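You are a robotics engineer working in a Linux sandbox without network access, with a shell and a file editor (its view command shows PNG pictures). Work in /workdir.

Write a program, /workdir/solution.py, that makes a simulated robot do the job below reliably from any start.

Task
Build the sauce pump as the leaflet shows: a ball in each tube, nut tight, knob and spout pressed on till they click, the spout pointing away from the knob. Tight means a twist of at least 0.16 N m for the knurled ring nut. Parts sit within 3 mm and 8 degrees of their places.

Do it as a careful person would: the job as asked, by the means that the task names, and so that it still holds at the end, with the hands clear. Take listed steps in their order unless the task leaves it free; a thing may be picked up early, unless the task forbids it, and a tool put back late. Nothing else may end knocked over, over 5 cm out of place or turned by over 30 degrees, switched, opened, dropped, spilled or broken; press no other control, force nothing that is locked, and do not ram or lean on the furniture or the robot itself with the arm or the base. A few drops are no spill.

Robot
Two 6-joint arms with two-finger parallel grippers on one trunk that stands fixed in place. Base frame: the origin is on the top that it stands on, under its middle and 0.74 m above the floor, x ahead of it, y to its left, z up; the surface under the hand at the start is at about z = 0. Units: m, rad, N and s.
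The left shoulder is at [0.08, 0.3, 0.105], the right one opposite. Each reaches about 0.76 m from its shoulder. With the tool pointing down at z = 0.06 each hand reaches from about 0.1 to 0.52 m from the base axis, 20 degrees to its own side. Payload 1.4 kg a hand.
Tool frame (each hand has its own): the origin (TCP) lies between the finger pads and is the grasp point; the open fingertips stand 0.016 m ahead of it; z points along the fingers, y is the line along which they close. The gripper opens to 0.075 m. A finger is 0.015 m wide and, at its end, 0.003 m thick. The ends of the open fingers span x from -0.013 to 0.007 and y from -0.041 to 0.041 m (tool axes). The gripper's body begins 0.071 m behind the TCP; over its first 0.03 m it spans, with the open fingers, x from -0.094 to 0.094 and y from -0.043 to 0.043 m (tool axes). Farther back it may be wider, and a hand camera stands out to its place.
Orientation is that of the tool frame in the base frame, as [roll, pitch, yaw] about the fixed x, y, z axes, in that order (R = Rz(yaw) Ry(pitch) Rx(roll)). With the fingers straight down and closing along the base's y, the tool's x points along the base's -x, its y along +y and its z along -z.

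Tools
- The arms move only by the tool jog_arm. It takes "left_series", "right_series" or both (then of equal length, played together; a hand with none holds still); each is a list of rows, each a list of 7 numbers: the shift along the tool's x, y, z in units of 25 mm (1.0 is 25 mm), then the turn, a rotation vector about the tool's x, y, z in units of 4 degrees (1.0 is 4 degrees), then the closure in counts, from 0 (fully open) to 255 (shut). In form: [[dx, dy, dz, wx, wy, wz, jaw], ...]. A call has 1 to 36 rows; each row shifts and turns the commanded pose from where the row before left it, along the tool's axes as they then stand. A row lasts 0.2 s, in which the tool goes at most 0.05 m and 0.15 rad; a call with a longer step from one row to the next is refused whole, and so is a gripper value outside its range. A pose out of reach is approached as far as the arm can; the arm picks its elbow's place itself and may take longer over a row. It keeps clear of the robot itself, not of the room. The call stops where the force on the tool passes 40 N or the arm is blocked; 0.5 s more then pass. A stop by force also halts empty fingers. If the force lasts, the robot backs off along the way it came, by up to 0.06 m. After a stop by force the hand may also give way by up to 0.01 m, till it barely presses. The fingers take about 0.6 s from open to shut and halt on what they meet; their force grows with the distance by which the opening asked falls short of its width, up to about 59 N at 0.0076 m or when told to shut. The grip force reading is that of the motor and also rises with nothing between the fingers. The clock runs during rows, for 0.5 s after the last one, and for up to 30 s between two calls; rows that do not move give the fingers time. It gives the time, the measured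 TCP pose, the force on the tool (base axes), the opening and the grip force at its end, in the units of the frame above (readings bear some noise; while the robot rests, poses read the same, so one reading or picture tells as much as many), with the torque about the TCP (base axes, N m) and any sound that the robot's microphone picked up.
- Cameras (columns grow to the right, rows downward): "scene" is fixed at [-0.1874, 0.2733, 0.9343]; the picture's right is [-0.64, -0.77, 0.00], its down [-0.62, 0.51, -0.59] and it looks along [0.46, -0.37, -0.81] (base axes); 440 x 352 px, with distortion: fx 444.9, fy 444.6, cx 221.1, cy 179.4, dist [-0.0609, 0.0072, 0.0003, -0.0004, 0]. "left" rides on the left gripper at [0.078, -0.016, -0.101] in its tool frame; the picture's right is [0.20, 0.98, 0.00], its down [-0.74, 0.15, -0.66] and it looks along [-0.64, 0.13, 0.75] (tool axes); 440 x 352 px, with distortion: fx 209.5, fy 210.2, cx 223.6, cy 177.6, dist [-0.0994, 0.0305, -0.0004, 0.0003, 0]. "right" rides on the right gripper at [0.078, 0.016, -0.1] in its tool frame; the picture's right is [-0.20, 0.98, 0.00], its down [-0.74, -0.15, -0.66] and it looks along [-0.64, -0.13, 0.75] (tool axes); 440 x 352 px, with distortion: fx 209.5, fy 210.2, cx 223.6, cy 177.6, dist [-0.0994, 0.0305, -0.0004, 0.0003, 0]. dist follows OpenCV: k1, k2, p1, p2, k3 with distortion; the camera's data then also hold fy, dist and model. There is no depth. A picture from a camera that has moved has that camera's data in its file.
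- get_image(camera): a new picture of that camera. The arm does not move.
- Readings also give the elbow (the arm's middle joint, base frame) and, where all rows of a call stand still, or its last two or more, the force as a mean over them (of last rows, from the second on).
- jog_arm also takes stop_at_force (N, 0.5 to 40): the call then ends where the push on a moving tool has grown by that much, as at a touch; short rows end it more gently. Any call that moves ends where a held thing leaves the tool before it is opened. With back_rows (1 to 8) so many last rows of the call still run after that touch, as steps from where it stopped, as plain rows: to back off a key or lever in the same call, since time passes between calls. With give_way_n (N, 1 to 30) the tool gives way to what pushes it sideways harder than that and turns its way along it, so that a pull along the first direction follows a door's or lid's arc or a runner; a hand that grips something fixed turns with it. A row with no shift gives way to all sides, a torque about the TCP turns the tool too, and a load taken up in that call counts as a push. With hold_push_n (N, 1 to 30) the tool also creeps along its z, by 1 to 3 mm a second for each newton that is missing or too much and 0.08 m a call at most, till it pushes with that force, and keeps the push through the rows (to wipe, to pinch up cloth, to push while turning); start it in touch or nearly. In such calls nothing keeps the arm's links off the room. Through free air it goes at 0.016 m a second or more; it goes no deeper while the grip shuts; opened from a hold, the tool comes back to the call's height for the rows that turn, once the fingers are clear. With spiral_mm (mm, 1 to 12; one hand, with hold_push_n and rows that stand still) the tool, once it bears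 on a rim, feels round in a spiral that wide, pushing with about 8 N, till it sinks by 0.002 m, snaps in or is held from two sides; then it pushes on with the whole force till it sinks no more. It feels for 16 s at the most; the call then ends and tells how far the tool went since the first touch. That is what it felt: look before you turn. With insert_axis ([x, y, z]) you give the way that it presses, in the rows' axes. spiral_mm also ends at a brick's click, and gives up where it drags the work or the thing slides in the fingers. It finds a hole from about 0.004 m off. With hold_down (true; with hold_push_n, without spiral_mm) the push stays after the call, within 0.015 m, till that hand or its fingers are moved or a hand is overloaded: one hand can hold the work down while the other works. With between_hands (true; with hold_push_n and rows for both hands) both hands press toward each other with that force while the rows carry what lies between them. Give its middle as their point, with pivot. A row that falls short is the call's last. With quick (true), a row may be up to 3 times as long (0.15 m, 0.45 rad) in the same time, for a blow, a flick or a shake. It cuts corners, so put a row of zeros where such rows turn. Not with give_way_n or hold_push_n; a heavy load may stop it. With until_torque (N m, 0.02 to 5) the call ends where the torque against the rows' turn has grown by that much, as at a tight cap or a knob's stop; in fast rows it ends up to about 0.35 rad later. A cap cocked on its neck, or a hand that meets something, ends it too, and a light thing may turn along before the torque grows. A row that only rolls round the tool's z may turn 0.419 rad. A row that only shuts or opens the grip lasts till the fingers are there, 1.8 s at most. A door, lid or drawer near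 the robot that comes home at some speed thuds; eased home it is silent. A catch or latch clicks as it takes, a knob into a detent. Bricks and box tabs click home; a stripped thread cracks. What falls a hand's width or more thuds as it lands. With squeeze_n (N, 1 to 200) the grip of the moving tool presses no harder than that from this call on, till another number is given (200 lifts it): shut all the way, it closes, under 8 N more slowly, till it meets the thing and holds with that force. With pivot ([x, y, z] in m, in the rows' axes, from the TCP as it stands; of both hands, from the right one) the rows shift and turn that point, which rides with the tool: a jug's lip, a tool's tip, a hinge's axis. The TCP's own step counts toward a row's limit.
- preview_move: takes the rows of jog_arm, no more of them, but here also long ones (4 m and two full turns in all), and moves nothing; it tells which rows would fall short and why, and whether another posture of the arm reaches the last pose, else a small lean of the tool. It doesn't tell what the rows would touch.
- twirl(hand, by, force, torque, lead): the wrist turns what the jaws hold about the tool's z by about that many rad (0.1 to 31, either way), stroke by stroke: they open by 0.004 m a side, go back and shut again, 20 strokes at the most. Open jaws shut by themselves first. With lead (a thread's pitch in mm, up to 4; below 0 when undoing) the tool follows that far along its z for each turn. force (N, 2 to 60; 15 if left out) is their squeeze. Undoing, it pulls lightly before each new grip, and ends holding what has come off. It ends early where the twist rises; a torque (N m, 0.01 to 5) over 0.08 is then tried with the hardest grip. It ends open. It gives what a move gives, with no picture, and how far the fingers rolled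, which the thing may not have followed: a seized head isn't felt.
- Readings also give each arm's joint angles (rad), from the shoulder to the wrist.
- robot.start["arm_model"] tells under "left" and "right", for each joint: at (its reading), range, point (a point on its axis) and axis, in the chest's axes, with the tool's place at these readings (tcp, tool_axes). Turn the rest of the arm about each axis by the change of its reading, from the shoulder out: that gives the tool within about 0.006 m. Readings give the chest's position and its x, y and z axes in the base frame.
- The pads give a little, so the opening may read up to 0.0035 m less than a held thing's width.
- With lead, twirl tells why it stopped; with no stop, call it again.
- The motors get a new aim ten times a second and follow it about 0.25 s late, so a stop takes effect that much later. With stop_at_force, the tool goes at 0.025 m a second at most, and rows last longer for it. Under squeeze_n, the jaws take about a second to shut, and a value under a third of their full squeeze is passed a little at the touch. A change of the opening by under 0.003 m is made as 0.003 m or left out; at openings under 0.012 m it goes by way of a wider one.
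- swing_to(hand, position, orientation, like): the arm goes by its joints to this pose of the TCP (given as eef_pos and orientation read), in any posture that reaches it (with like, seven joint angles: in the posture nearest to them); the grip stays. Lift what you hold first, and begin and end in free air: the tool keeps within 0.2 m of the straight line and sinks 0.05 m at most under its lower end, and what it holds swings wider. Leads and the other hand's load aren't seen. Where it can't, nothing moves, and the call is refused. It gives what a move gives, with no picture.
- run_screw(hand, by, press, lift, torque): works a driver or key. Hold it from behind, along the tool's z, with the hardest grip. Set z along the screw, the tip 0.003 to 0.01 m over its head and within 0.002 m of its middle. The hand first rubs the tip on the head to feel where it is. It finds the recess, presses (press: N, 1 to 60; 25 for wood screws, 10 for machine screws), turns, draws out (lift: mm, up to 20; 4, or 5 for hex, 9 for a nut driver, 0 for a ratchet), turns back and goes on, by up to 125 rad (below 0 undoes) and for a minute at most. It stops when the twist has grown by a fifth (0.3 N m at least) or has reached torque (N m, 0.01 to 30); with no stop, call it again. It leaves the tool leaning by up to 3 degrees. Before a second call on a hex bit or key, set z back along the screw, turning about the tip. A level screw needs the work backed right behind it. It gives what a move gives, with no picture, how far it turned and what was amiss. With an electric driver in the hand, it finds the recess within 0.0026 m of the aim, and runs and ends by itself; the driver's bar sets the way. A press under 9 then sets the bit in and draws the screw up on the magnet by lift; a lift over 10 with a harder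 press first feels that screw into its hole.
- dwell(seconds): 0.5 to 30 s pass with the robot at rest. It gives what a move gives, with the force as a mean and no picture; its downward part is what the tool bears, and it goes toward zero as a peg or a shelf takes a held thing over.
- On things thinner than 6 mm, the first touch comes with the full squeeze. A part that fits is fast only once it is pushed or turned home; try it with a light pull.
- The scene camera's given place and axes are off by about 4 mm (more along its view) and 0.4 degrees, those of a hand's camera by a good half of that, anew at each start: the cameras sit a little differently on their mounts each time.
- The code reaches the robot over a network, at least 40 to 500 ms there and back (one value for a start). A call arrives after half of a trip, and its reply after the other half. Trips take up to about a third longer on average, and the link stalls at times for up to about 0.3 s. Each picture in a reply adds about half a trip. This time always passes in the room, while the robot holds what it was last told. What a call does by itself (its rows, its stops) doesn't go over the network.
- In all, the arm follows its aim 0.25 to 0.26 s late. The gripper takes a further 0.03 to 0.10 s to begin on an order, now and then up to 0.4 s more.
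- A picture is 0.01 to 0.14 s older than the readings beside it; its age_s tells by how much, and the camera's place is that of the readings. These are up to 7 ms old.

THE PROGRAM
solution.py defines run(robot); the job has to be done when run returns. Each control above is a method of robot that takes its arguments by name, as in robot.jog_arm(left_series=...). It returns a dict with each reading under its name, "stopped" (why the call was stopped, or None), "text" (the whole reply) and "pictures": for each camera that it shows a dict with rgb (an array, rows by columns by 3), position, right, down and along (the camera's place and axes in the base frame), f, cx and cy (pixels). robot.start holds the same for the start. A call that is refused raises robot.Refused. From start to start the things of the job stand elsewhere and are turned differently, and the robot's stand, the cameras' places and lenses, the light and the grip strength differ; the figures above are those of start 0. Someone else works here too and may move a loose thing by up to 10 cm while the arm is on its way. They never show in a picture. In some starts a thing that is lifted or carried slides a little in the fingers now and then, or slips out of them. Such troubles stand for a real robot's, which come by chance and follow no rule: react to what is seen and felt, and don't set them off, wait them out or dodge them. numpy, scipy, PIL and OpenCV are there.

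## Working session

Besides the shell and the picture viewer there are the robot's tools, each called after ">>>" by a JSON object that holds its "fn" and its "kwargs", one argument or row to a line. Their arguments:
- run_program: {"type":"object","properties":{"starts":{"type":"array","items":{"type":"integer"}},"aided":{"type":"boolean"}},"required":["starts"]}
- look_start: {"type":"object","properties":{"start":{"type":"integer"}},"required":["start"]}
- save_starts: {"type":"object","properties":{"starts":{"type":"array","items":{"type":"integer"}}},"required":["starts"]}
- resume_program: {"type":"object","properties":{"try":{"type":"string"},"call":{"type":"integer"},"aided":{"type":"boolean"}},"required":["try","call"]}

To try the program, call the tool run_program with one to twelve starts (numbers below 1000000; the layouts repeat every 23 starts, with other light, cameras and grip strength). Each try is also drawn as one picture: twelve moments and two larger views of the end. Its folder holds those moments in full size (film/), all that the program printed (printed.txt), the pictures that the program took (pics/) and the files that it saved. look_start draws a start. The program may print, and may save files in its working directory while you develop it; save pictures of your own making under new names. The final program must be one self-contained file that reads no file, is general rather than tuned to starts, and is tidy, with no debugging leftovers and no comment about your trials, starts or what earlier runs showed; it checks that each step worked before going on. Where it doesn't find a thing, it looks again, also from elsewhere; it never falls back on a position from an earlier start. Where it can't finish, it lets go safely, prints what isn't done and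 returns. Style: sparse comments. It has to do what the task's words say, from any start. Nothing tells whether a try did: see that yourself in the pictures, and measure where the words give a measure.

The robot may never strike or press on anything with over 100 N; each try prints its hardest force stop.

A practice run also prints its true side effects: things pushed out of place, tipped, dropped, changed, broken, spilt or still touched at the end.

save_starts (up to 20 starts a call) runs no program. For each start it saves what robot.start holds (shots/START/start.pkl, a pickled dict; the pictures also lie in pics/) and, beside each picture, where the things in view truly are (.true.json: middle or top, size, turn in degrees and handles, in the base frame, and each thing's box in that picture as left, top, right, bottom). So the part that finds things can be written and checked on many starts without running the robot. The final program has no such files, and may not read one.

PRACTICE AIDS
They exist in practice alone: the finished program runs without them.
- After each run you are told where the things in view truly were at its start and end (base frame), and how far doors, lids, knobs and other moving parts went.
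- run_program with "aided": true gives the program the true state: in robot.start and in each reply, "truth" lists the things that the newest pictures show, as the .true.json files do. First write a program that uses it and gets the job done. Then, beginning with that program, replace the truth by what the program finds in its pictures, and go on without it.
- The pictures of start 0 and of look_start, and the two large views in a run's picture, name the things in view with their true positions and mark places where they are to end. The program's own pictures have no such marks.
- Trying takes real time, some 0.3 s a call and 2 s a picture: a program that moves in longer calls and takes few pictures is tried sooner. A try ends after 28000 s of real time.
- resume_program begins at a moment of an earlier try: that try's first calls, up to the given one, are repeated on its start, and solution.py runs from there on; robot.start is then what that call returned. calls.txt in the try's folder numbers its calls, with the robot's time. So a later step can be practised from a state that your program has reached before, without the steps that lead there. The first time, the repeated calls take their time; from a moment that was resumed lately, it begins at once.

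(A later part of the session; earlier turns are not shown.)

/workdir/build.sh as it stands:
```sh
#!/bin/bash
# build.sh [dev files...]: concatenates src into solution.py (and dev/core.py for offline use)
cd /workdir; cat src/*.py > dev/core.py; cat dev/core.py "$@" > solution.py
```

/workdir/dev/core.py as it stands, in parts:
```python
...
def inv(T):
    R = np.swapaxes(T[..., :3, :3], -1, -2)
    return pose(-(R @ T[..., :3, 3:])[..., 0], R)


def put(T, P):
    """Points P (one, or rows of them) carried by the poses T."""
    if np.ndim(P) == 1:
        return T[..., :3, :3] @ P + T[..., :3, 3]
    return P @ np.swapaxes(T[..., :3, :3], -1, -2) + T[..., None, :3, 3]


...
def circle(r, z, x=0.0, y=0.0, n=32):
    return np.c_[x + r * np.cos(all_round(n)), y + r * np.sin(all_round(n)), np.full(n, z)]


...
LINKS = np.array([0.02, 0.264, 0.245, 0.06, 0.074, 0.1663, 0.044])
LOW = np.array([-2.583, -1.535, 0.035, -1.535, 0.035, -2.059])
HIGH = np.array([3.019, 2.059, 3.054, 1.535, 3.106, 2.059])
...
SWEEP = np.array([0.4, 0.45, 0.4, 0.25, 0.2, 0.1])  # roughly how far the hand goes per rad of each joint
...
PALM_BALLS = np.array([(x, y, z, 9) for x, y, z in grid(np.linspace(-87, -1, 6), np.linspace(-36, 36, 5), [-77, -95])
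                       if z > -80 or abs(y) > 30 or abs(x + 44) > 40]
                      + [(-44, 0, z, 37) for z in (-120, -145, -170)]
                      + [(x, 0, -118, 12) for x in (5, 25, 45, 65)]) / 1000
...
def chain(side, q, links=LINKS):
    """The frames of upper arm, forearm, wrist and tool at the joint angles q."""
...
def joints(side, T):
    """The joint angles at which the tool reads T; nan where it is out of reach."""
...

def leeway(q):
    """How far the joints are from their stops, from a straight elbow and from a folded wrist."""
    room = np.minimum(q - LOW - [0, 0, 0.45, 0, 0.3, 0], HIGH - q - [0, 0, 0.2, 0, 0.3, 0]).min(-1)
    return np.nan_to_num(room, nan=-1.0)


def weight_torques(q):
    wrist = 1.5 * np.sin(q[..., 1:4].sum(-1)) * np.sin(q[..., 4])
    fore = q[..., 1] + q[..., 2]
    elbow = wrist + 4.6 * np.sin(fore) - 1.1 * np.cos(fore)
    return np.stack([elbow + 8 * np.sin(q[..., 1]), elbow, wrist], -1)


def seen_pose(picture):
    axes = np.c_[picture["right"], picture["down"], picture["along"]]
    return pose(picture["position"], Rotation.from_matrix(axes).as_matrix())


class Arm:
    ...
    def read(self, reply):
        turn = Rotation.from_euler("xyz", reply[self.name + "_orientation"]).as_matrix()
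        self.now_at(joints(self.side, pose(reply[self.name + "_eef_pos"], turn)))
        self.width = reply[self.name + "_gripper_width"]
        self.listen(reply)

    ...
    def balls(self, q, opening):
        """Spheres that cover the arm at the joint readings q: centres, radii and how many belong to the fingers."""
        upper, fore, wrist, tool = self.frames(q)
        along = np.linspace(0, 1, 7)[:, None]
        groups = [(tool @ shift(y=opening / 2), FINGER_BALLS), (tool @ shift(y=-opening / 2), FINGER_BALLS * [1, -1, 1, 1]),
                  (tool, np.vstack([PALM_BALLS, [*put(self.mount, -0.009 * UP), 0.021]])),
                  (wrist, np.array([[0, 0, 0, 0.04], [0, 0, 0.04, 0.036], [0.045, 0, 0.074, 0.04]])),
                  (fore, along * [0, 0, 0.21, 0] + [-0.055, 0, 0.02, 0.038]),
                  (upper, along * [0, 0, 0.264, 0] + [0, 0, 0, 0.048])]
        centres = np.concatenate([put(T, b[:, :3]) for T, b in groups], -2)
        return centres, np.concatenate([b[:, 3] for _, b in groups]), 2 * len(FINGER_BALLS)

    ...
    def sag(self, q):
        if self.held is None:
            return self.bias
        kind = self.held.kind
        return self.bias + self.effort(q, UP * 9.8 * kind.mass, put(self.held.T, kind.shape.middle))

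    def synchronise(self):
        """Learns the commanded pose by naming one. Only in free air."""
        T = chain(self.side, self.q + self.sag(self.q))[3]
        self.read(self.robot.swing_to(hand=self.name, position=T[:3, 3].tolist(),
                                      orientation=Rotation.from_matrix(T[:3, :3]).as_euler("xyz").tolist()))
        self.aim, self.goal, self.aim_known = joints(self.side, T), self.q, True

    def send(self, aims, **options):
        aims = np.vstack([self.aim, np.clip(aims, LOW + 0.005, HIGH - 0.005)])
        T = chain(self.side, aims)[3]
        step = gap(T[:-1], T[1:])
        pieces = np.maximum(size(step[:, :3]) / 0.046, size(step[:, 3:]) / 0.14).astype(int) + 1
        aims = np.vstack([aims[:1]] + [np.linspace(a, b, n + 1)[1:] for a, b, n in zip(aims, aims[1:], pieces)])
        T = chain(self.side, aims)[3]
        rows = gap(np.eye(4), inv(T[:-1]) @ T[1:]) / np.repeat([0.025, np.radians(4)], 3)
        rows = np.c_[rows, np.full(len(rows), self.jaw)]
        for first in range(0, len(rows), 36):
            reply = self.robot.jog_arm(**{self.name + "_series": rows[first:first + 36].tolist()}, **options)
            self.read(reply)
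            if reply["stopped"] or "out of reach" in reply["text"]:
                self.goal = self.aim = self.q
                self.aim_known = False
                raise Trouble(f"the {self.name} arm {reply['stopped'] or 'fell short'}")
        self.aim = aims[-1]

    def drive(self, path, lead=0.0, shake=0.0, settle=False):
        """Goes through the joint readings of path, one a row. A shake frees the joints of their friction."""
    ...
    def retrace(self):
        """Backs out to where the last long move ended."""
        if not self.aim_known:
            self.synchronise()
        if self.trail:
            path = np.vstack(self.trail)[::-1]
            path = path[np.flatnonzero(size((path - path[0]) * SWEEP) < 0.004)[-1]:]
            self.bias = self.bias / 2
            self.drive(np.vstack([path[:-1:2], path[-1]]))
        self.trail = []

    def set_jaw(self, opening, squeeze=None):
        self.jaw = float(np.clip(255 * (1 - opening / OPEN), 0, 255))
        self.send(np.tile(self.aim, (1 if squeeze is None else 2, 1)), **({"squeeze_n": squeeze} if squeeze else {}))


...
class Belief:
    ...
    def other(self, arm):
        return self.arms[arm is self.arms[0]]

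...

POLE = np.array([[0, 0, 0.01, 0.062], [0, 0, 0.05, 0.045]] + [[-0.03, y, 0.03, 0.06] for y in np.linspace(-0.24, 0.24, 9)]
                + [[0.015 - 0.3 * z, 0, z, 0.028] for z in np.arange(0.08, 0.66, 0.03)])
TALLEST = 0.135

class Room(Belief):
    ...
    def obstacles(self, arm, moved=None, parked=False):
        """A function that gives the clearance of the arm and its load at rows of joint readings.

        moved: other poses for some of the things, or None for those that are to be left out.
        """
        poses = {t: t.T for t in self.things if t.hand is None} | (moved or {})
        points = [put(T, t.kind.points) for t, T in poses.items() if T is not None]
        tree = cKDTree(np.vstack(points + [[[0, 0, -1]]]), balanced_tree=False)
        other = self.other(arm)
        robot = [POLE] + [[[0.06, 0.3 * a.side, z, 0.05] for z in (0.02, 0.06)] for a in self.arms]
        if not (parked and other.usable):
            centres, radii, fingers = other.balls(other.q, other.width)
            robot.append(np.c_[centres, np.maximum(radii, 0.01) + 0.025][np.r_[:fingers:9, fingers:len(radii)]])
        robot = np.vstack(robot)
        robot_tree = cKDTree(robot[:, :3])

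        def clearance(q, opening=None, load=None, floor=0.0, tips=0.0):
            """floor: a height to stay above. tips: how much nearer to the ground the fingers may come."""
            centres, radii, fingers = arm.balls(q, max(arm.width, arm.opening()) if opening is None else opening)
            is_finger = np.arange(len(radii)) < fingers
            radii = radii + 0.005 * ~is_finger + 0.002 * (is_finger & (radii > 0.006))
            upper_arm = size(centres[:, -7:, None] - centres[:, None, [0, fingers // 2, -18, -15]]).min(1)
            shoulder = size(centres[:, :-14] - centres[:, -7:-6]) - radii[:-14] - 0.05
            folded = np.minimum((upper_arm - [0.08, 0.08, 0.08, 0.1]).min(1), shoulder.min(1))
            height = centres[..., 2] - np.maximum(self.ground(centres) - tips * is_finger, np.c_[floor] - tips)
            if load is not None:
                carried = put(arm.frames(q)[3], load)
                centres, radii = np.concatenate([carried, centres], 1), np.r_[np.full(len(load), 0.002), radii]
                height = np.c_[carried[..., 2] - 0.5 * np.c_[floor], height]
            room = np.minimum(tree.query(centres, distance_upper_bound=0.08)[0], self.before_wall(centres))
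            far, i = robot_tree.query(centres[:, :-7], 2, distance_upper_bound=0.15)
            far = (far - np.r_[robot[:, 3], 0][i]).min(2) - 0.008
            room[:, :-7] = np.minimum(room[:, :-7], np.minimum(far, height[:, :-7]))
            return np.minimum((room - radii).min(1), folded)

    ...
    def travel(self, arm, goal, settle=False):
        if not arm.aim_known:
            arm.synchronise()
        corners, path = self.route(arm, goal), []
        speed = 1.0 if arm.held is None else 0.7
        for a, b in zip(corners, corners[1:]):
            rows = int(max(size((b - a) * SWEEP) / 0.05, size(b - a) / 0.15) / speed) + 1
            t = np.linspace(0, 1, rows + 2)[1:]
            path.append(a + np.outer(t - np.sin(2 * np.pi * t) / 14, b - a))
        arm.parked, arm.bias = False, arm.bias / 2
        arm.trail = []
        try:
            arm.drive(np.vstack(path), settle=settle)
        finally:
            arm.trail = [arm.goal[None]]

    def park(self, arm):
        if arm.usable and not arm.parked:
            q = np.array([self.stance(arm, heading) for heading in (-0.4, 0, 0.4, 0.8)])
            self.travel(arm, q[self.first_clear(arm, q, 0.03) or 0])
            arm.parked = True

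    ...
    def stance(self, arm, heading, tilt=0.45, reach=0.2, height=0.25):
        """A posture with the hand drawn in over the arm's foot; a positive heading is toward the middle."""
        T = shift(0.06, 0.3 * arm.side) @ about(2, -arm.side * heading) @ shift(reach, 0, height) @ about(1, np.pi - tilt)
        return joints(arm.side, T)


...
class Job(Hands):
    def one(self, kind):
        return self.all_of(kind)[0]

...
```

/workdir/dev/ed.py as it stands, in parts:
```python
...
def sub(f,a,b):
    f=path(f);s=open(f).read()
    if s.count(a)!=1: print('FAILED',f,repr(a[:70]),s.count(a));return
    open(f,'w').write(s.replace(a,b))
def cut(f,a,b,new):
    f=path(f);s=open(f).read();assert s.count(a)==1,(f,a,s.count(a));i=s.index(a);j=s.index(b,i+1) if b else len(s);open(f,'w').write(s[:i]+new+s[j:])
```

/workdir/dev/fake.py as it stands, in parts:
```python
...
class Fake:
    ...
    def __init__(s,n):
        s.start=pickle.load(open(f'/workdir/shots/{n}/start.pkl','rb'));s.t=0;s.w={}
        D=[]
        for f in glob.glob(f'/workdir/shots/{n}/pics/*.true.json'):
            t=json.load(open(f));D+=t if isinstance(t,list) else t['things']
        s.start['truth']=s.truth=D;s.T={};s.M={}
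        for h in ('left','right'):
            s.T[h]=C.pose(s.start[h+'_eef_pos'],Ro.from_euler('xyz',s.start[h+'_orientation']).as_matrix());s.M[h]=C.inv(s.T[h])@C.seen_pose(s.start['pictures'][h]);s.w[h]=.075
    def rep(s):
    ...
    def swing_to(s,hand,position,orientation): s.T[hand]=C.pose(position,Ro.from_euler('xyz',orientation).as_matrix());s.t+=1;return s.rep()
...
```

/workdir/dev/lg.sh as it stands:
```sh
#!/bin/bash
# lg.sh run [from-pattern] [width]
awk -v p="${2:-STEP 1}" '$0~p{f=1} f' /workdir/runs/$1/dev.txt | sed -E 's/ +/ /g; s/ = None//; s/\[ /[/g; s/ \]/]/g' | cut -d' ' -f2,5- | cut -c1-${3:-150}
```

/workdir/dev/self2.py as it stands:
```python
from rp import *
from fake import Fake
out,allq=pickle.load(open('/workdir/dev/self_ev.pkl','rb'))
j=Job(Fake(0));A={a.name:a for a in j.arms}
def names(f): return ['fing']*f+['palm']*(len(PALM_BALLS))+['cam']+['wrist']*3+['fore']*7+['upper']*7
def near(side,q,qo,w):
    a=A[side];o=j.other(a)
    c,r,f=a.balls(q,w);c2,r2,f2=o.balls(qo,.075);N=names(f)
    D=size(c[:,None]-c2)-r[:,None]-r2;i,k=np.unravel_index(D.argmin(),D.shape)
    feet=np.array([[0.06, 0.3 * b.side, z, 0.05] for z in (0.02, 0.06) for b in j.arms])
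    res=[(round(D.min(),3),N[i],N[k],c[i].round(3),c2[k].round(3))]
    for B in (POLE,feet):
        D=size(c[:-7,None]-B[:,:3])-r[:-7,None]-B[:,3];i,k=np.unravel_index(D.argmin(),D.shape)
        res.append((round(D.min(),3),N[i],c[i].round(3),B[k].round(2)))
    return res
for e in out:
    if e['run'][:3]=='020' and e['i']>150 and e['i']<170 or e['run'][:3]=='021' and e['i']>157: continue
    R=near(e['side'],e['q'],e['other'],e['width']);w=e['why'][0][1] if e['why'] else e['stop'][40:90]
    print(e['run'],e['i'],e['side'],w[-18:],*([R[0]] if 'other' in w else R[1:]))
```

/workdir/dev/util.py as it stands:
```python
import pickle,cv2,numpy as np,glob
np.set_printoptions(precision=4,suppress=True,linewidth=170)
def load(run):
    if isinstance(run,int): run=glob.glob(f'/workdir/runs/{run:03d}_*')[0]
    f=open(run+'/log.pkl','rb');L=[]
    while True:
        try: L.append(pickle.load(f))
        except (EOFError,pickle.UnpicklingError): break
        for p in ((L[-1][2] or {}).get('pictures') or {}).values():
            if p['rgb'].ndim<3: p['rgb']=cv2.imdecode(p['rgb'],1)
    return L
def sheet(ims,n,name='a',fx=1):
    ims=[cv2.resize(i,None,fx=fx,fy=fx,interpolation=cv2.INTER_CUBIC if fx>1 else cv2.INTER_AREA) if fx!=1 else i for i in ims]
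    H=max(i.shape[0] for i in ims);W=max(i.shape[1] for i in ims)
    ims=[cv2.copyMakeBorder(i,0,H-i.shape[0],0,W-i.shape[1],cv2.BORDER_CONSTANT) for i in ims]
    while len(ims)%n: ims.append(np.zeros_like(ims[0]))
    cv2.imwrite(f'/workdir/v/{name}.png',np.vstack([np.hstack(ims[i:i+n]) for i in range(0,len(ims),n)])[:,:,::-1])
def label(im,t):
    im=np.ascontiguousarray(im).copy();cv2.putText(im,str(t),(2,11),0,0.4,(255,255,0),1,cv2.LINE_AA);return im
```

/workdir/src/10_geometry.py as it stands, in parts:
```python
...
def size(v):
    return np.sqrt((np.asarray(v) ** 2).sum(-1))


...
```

View /workdir/v/a.png

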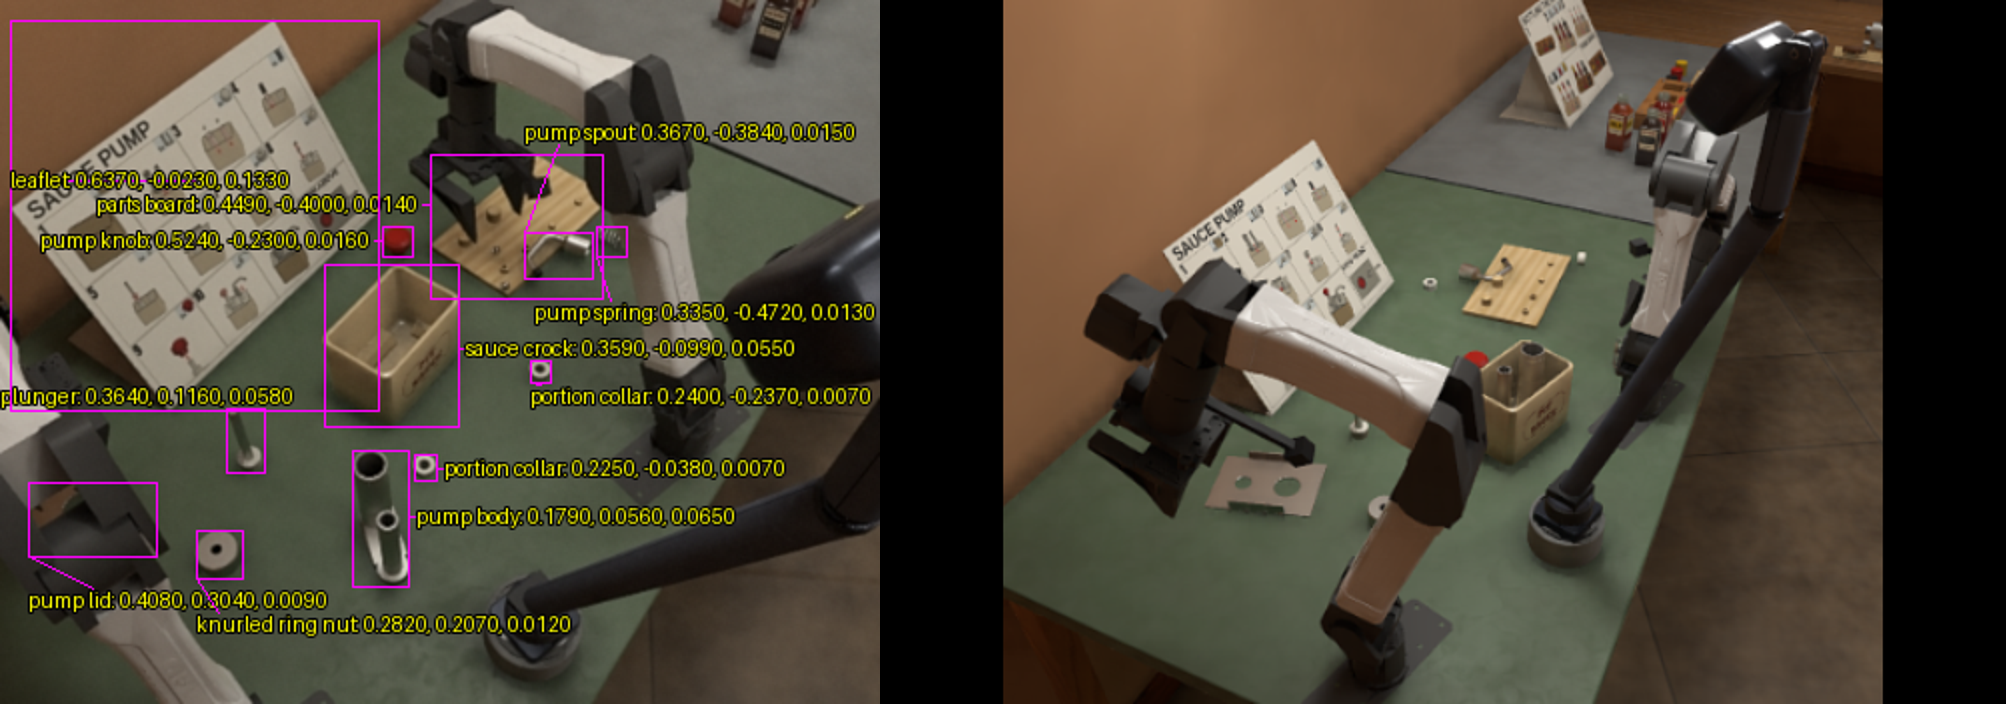

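```bash
cd /workdir && cat > dev/ov.py <<'E'
from rp import *
from fake import Fake
ims=[]
for n in (0,2):
    j=Job(Fake(n));p=j.robot.start['pictures']['scene']
    T=seen_pose(p);rgb=np.asarray(p['rgb'],np.uint8).copy();im=cv2.resize(rgb,None,fx=2,fy=2,interpolation=cv2.INTER_CUBIC)
    im=(255*(im/255.)**0.6).astype(np.uint8)
    B=[np.c_[a.balls(a.q,.075)[:2]][a.balls(a.q,.075)[2]+len(PALM_BALLS)-7:] for a in j.arms]
    for b in np.vstack(B):
        c=put(inv(T),b[:3]);x=c[:2]/c[2];r2=x@x;x=x*(1-.06*r2)
        cv2.circle(im,tuple(((x*p['f']+[p['cx'],p['cy']]+.5)*2).astype(int)),int(2*p['f']*b[3]/c[2]),(0,255,255),1)
    ims.append(im)
cv2.imwrite('/workdir/v/a.png',np.hstack(ims)[...,::-1])
E
dev/py ov.py
```

```text
(no output)
```

View /workdir/v/a.png

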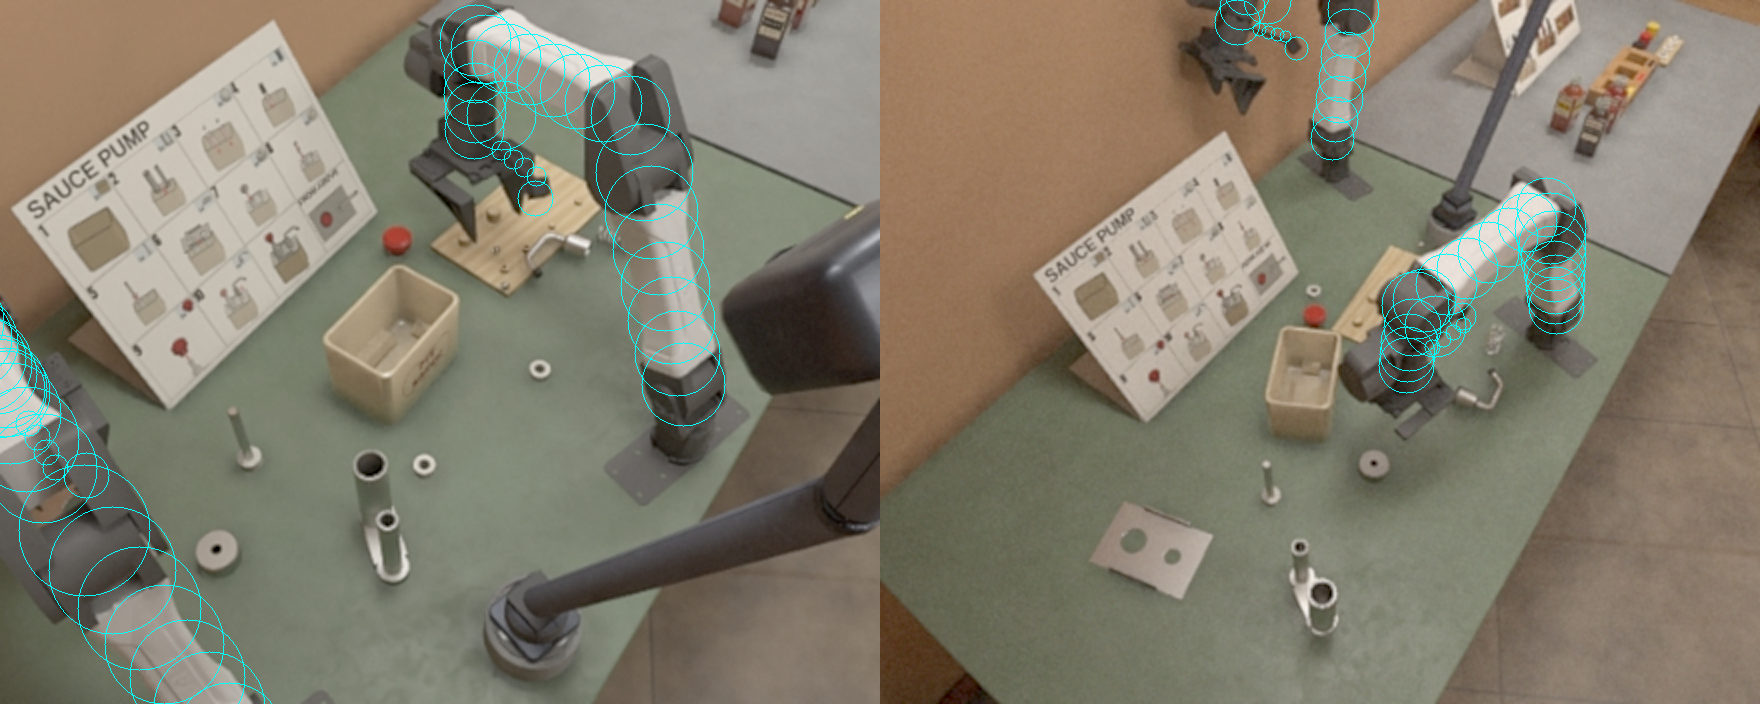

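```bash
cd /workdir && cat dev/ed.py && dev/py - <<'E'
from ed import *
sub('40','''(wrist, np.array([[0, 0, 0, 0.04], [0, 0, 0.04, 0.036], [0.045, 0, 0.074, 0.04]])),
                  (fore, along * [0, 0, 0.21, 0] + [-0.055, 0, 0.02, 0.038]),''','''(wrist, np.array([[-0.055, 0, 0.065, 0.046], [0, 0, 0, 0.04], [0, 0, 0.04, 0.036], [0.045, 0, 0.074, 0.04]])),
                  (fore, along * [0, 0, 0.24, -0.008] + [-0.058, 0, -0.01, 0.046]),''')
sub('70','[0, fingers // 2, -18, -15]','[0, fingers // 2, -19, -15]')
E
./build.sh && dev/py ov.py && dev/py self2.py 2>&1 | sed "s/array//g; s/np.float64//g" | cut -c1-140 | grep other
```

```text
import glob
def path(f): return glob.glob(f'/workdir/src/{f}_*.py')[0] if f.isdigit() else '/workdir/'+f
def sub(f,a,b):
    f=path(f);s=open(f).read()
    if s.count(a)!=1: print('FAILED',f,repr(a[:70]),s.count(a));return
    open(f,'w').write(s.replace(a,b))
def cut(f,a,b,new):
    f=path(f);s=open(f).read();assert s.count(a)==1,(f,a,s.count(a));i=s.index(a);j=s.index(b,i+1) if b else len(s);open(f,'w').write(s[:i]+new+s[j:])
020_start4 107 left meet the other arm ((-0.003), 'fing', 'upper', ([ 0.065, -0.253,  0.28 ]), ([ 0.018, -0.282,  0.268]))
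020_start4 108 left meet the other arm ((-0.004), 'fing', 'upper', ([ 0.064, -0.253,  0.279]), ([ 0.018, -0.282,  0.268]))
020_start4 119 right meet the other arm ((0.004), 'cam', 'palm', ([0.329, 0.197, 0.311]), ([0.3  , 0.18 , 0.309]))
024_start9 45 left meet the other arm ((-0.004), 'cam', 'upper', ([ 0.044, -0.226,  0.306]), ([ 0.004, -0.277,  0.31 ]))
026_start44 44 right meet the other arm ((0.001), 'wrist', 'upper', ([0.034, 0.186, 0.299]), ([0.004, 0.276, 0.31 ]))
033_start202 623 left meet the other arm ((-0.005), 'wrist', 'upper', ([ 0.074, -0.211,  0.239]), ([ 0.033, -0.289,  0.228]))
033_start202 625 left meet the other arm ((-0.004), 'wrist', 'upper', ([ 0.074, -0.211,  0.242]), ([ 0.033, -0.289,  0.228]))
033_start202 632 left meet the other arm ((0.017), 'wrist', 'upper', ([ 0.076, -0.193,  0.31 ]), ([ 0.004, -0.278,  0.31 ]))
033_start208 682 left meet the other arm ((0.045), 'wrist', 'fore', ([ 0.069, -0.16 ,  0.394]), ([-0.002, -0.274,  0.415]))
```

```bash
cd /workdir && grep -n "POLE\|synchronise\|aim_known" src/*.py | grep -v "^src/40" ; dev/py - <<'E'
from ed import *
cut('70','POLE = np.array','TALLEST =','''TRUNK = np.array([[0, 0, 0.01, 0.072], [0, 0, 0.05, 0.045]] + [[-0.03, y, 0.03, 0.06] for y in np.linspace(-0.24, 0.24, 9)]
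                 + [[0.015 - 0.3 * z, 0, z, 0.028] for z in np.arange(0.08, 0.66, 0.03)]
                 + [[0.06, y + aside, 0.06 - 0.35 * abs(aside), 0.05] for y in (-0.3, 0.3) for aside in (-0.07, 0, 0.07)])
PARKING = (-0.4, 0, 0.4, 0.8)
''')
cut('70','        robot = [POLE] +','        robot_tree =','''        posture = self.stance(other, PARKING[0]) if parked and other.usable and not other.parked else other.q
        spheres, sizes, n = other.balls(posture, other.width)
        robot = np.vstack([TRUNK, np.c_[spheres, np.maximum(sizes, 0.01) + 0.03][np.r_[:n:9, n:len(sizes)]]])
''')
sub('70','for heading in (-0.4, 0, 0.4, 0.8)])','for heading in PARKING])')
sub('70','''        moved: other poses for some of the things, or None for those that are to be left out.
''','''        moved: other poses for some of the things, or None for those that are to be left out.
        parked: whether the other arm will have been parked by then.
''')
sub('70','''        if not arm.aim_known:
            arm.synchronise()
        corners, path''','''        arm.synchronise()
        corners, path''')
sub('70','''        finally:
            arm.trail = [arm.goal[None]]
''','''        finally:
            arm.trail = [arm.goal[None]]
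        arm.synchronise()
''')
cut('40','    def synchronise(self):','    def send(','''    def synchronise(self):
        """Learns the commanded pose, if it is in doubt, by naming one. That is refused too near the robot itself."""
        if not self.aim_known:
            T = chain(self.side, self.q + self.sag(self.q))[3]
            with contextlib.suppress(self.robot.Refused):
                self.read(self.robot.swing_to(hand=self.name, position=T[:3, 3].tolist(),
                                              orientation=Rotation.from_matrix(T[:3, :3]).as_euler("xyz").tolist()))
                self.aim, self.goal, self.aim_known = joints(self.side, T), self.q, True

''')
cut('40','        if not self.aim_known:\n            self.synchronise()\n        if self.trail:','    def set_jaw','''        path, self.trail = np.vstack([self.q] + self.trail)[:0:-1], []
        if len(path):
            away = size((path - self.q) * SWEEP)
            path = path[np.flatnonzero(away < away.min() + 0.004)[-1]:]
            self.bias = self.bias / 2
            self.drive(np.vstack([path[:-1:2], path[-1]]))
        self.trail = []
        self.synchronise()

''')
cut('40','def leeway(q):','def weight_torques','''def leeway(q):
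    """How far the joints are from their stops, a straight elbow, a folded wrist and a wrist over the shoulder."""
    room = np.minimum(q - LOW - [0, 0, 0.45, 0, 0.3, 0], HIGH - q - [0, 0, 0.2, 0, 0.3, 0]).min(-1)
    pitch = np.cumsum(q[..., 1:4], -1)
    out = np.sin(pitch) @ LINKS[[1, 2, 4]] - LINKS[3] * np.cos(pitch[..., 1])
    return np.nan_to_num(np.minimum(room, 6 * (out - 0.015)), nan=-1.0)


''')
E
sed -n 1,20p src/10_geometry.py; cat dev/fake.py; grep -n "synchronise" src/*.py
```

```text
src/70_room.py:3:POLE = np.array([[0, 0, 0.01, 0.062], [0, 0, 0.05, 0.045]] + [[-0.03, y, 0.03, 0.06] for y in np.linspace(-0.24, 0.24, 9)]
src/70_room.py:36:        robot = [POLE] + [[[0.06, 0.3 * a.side, z, 0.05] for z in (0.02, 0.06)] for a in self.arms]
src/70_room.py:114:        if not arm.aim_known:
src/70_room.py:115:            arm.synchronise()
src/80_find.py:136:        taken = cKDTree(np.vstack([POLE[:1, :2]] + [put(t.where(), t.kind.points)[:, :2] for t in known if t.kind is not BOARD]))
"""Builds the sauce pump.

The hand cameras fit the outlines of the parts. One Kalman filter holds the parts' places together with the
errors of the arms, so every picture also calibrates the arm that took it. Lengths are in m, shapes in mm.
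"""
import contextlib
import functools
import itertools

import cv2
import numpy as np
from scipy.linalg import block_diag
from scipy.sparse.csgraph import dijkstra
from scipy.spatial import ConvexHull, cKDTree
from scipy.spatial.transform import Rotation

cv2.setNumThreads(1)
RANDOM = np.random.default_rng(0)
UP = np.array([0.0, 0.0, 1.0])

"""kinematic stand-in for the robot, to catch errors before a real run"""
from util import *
import core as C, json
from scipy.spatial.transform import Rotation as Ro
class Fake:
    class Refused(Exception): pass
    def __init__(s,n):
        s.start=pickle.load(open(f'/workdir/shots/{n}/start.pkl','rb'));s.t=0;s.w={}
        D=[]
        for f in glob.glob(f'/workdir/shots/{n}/pics/*.true.json'):
            t=json.load(open(f));D+=t if isinstance(t,list) else t['things']
        s.start['truth']=s.truth=D;s.T={};s.M={}
        for h in ('left','right'):
            s.T[h]=C.pose(s.start[h+'_eef_pos'],Ro.from_euler('xyz',s.start[h+'_orientation']).as_matrix());s.M[h]=C.inv(s.T[h])@C.seen_pose(s.start['pictures'][h]);s.w[h]=.075
    def rep(s):
        r=dict(stopped=None,text='',time=s.t,pictures={})
        for h,T in s.T.items(): r.update({h+'_eef_pos':T[:3,3].tolist(),h+'_orientation':Ro.from_matrix(T[:3,:3]).as_euler('xyz').tolist(),h+'_gripper_width':s.w[h]})
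        return r
    def swing_to(s,hand,position,orientation): s.T[hand]=C.pose(position,Ro.from_euler('xyz',orientation).as_matrix());s.t+=1;return s.rep()
    def jog_arm(s,**k):
        for h in s.T:
            for r in k.get(h+'_series',[]):
                r=np.array(r);assert C.size(r[:3])<=2 and C.size(r[3:6])*np.radians(4)<=.15
                s.T[h]=s.T[h]@C.nudge(np.eye(4),r[:6]*np.repeat([.025,np.radians(4)],3));s.t+=.2;s.w[h]=.075*(1-r[6]/255)
        s.t+=.8;return s.rep()
    def get_image(s,camera):
        T=s.T[camera]@s.M[camera];s.t+=.4
        return dict(truth=s.truth,pictures={camera:{**s.start['pictures'][camera],'position':T[:3,3],'right':T[:3,0],'down':T[:3,1],'along':T[:3,2]}})
if __name__=='__main__':
    import runpy,sys,os;os.chdir('/tmp');r=Fake(int(sys.argv[1]));runpy.run_path('/workdir/solution.py')['run'](r);print('time',r.t)
src/40_arm.py:189:    def synchronise(self):
src/40_arm.py:263:        self.synchronise()
src/70_room.py:115:        arm.synchronise()
src/70_room.py:128:        arm.synchronise()
```

```bash
cd /workdir && sed -i 's/POLE\[:1, :2\]/TRUNK[:1, :2]/' src/80_find.py && dev/py - <<'E'
from ed import *
sub('40','np.vstack([path[:-1:2], path[-1]])','np.vstack([path[2:-1:2], path[-1]])')
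E
./build.sh; dev/lg.sh 033_start208 "STEP 13" 170 | grep -v "^[0-9]* look" | head -70
```

```text
591 ==== STEP 13 spout on
591 plan spout seat = (right T[0. 0.7 19.7]l120y-91 . 0.050 seat 0) T[0. 0.7 19.7]l120y-91
591 > pick right spout T[0. 0.7 19.7]l120y-91 . 0.050
593 REFIT spout 0.33>0.44 [-1.4 -0.1 3. -4.7 -2.6 -2.1]
593 !! pick there is no room to grip the spout
593 TROUBLE there is no room to grip the spout
594 plan spout seat = (right T[0.1 1.4 19.4]l105y-93 . 0.050 spare 2) T[0.1 1.4 19.4]l105y-93
594 > pick right spout T[0.1 1.4 19.4]l105y-93 . 0.050
600 reach T[547.5 -547.7 39.6]l147y137 0.002 miss [2.1 -0.2 -1.3] bias [-4. -12. -7. 9. -5. -1.]
605 reach T[556.1 -555.7 21.1]l148y137 0.001 miss [0.9 -0.5 -2.] bias [1. -12. 9. -2. -0. 1.]
610 reach T[556.1 -555.7 21.]l148y137 0.001 miss [0.7 0.7 1.4] bias [-0. 2. -9. 5. -4. 3.]
615 reach T[556.2 -555.6 21.]l148y137 0.001 miss [-1.1 0.9 0.9] bias [2. -10. 14. -13. -8. 5.]
617 set_jaw 0 200 w 28.8
619 plan spout seat = (right T[-0.1 -0.2 17.2]l106y-95 . 0.000 spare 57) T[-0.1 -0.2 17.2]l106y-95
619 > lower right spare 57
621 REFIT spout 0.45>0.53 [-0.1 -0.2 0.1 -1.3 0.7 1.]
623 reach T[339. -101. 44.]l148y-115 0.002 miss [-0.1 1.1 0.7] bias [3. -14. -3. 9. -2. 5.]
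625 reach T[339.1 -100.8 23.]l148y-115 0.002 miss [0.7 0.2 -0.1] bias [3. -14. -3. 9. -2. 5.]
626 > sink right spare 57 0 0.003
626 height right spare 57 = 0.005
627 height right spare 57 = 0.004
627 sink right spare 57 0 0.003 = True
627 > sink right spare 57 0 0.006
627 height right spare 57 = 0.004
628 height right spare 57 = 0.002
628 sink right spare 57 0 0.006 = True
628 > release right 0.050
629 set_jaw 0.050 w 49.7
631 plan spout seat = (right T[0. 0.7 19.7]l120y-92 . 0.050 seat 0) T[0. 0.7 19.7]l120y-92
631 > pick right spout T[0. 0.7 19.7]l120y-92 . 0.050
635 reach T[329.7 -119.3 33.2]l134y-114 0.002 miss [-0.7 -0.9 1.6] bias [6. -9. -1. -1. 4. 6.]
640 reach T[336. -104.8 17.9]l134y-114 0.001 miss [0.3 0.9 0.8] bias [8. -16. -3. 9. -0. 7.]
641 REFIT spout 0.33>0.44 [0.3 0.8 0. 1.2 2.8 0.2]
645 reach T[336. -103.9 17.9]l134y-117 0.001 miss [-0. 0.1 -0.6] bias [8. -12. -4. 12. 2. 6.]
647 set_jaw 0 200 w 29.0
649 plan spout seat = (right T[0. 1.4 20.]l120y-96 . 0.000 seat 0) T[0. 1.4 20.]l120y-96
649 > lower right seat 0
656 reach T[164.6 -126.9 162.4]l119y2 0.001 miss [1.8 1.2 -0.9] bias [14. 9. -17. 30. -0. 24.]
660 reach T[164.7 -126.8 162.5]l118y2 0.001 miss [-0.5 0.1 0.3] bias [3. 7. -13. 12. 6. 10.]
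665 reach T[164.8 -126.7 162.4]l118y2 0.001 miss [0.7 0.5 -0.9] bias [3. 3. -17. 15. 2. 3.]
666 > sink right seat 0 0.009 0.003
666 height right seat 0 = 0.022
667 height right seat 0 = 0.010
667 sink right seat 0 0.009 0.003 = True
667 > sink right seat 0 0 0.006
667 height right seat 0 = 0.010
668 height right seat 0 = 0.002
668 sink right seat 0 0 0.006 = True
668 > release right 0.040
669 set_jaw 0.040 w 39.9
671 REFIT spout 0.46>0.54 [-2.2 -0.4 1.8 -0.3 2.2 0.]
671 truth crock [0.19, -0.102] [0.0, 0.11] y50 t0 | body [0.189, -0.103] [0.008, 0.138] y-131 t0 | spring [0.21, -0.081] [0.04, 0.09] y-129 t0 | plunger [0.21, -0.08] [0.
671 ==== STEP 14 spout turned and clicked
671 > inspect spout
671 > look_over spout T[164.7 -127. 122.7]l1y99
672 !! look_over the right arm fell short
672 TROUBLE the right arm fell short
674 > inspect spout
674 > look_over spout T[164.7 -127. 122.7]l1y99
676 > swing spout 2.253
680 reach T[177.7 -75.6 191.3]l150y95 0.002 miss [-0. -0.2 0.9] bias [-0. 0. -1. 1. 0. -0.]
682 !! swing the left arm fell short
682 TROUBLE the left arm fell short
685 > inspect spout
685 > look_over spout T[165.6 -128.9 121.4]l1y98
687 > look_over spout T[165.6 -129. 121.4]l1y98
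689 > look_over spout T[165.6 -129.2 121.5]l1y98
691 > look_over spout T[165.5 -129.2 121.5]l1y98
693 !! inspect the spout is not to be seen in its place
693 TROUBLE the spout is not to be seen in its place
```

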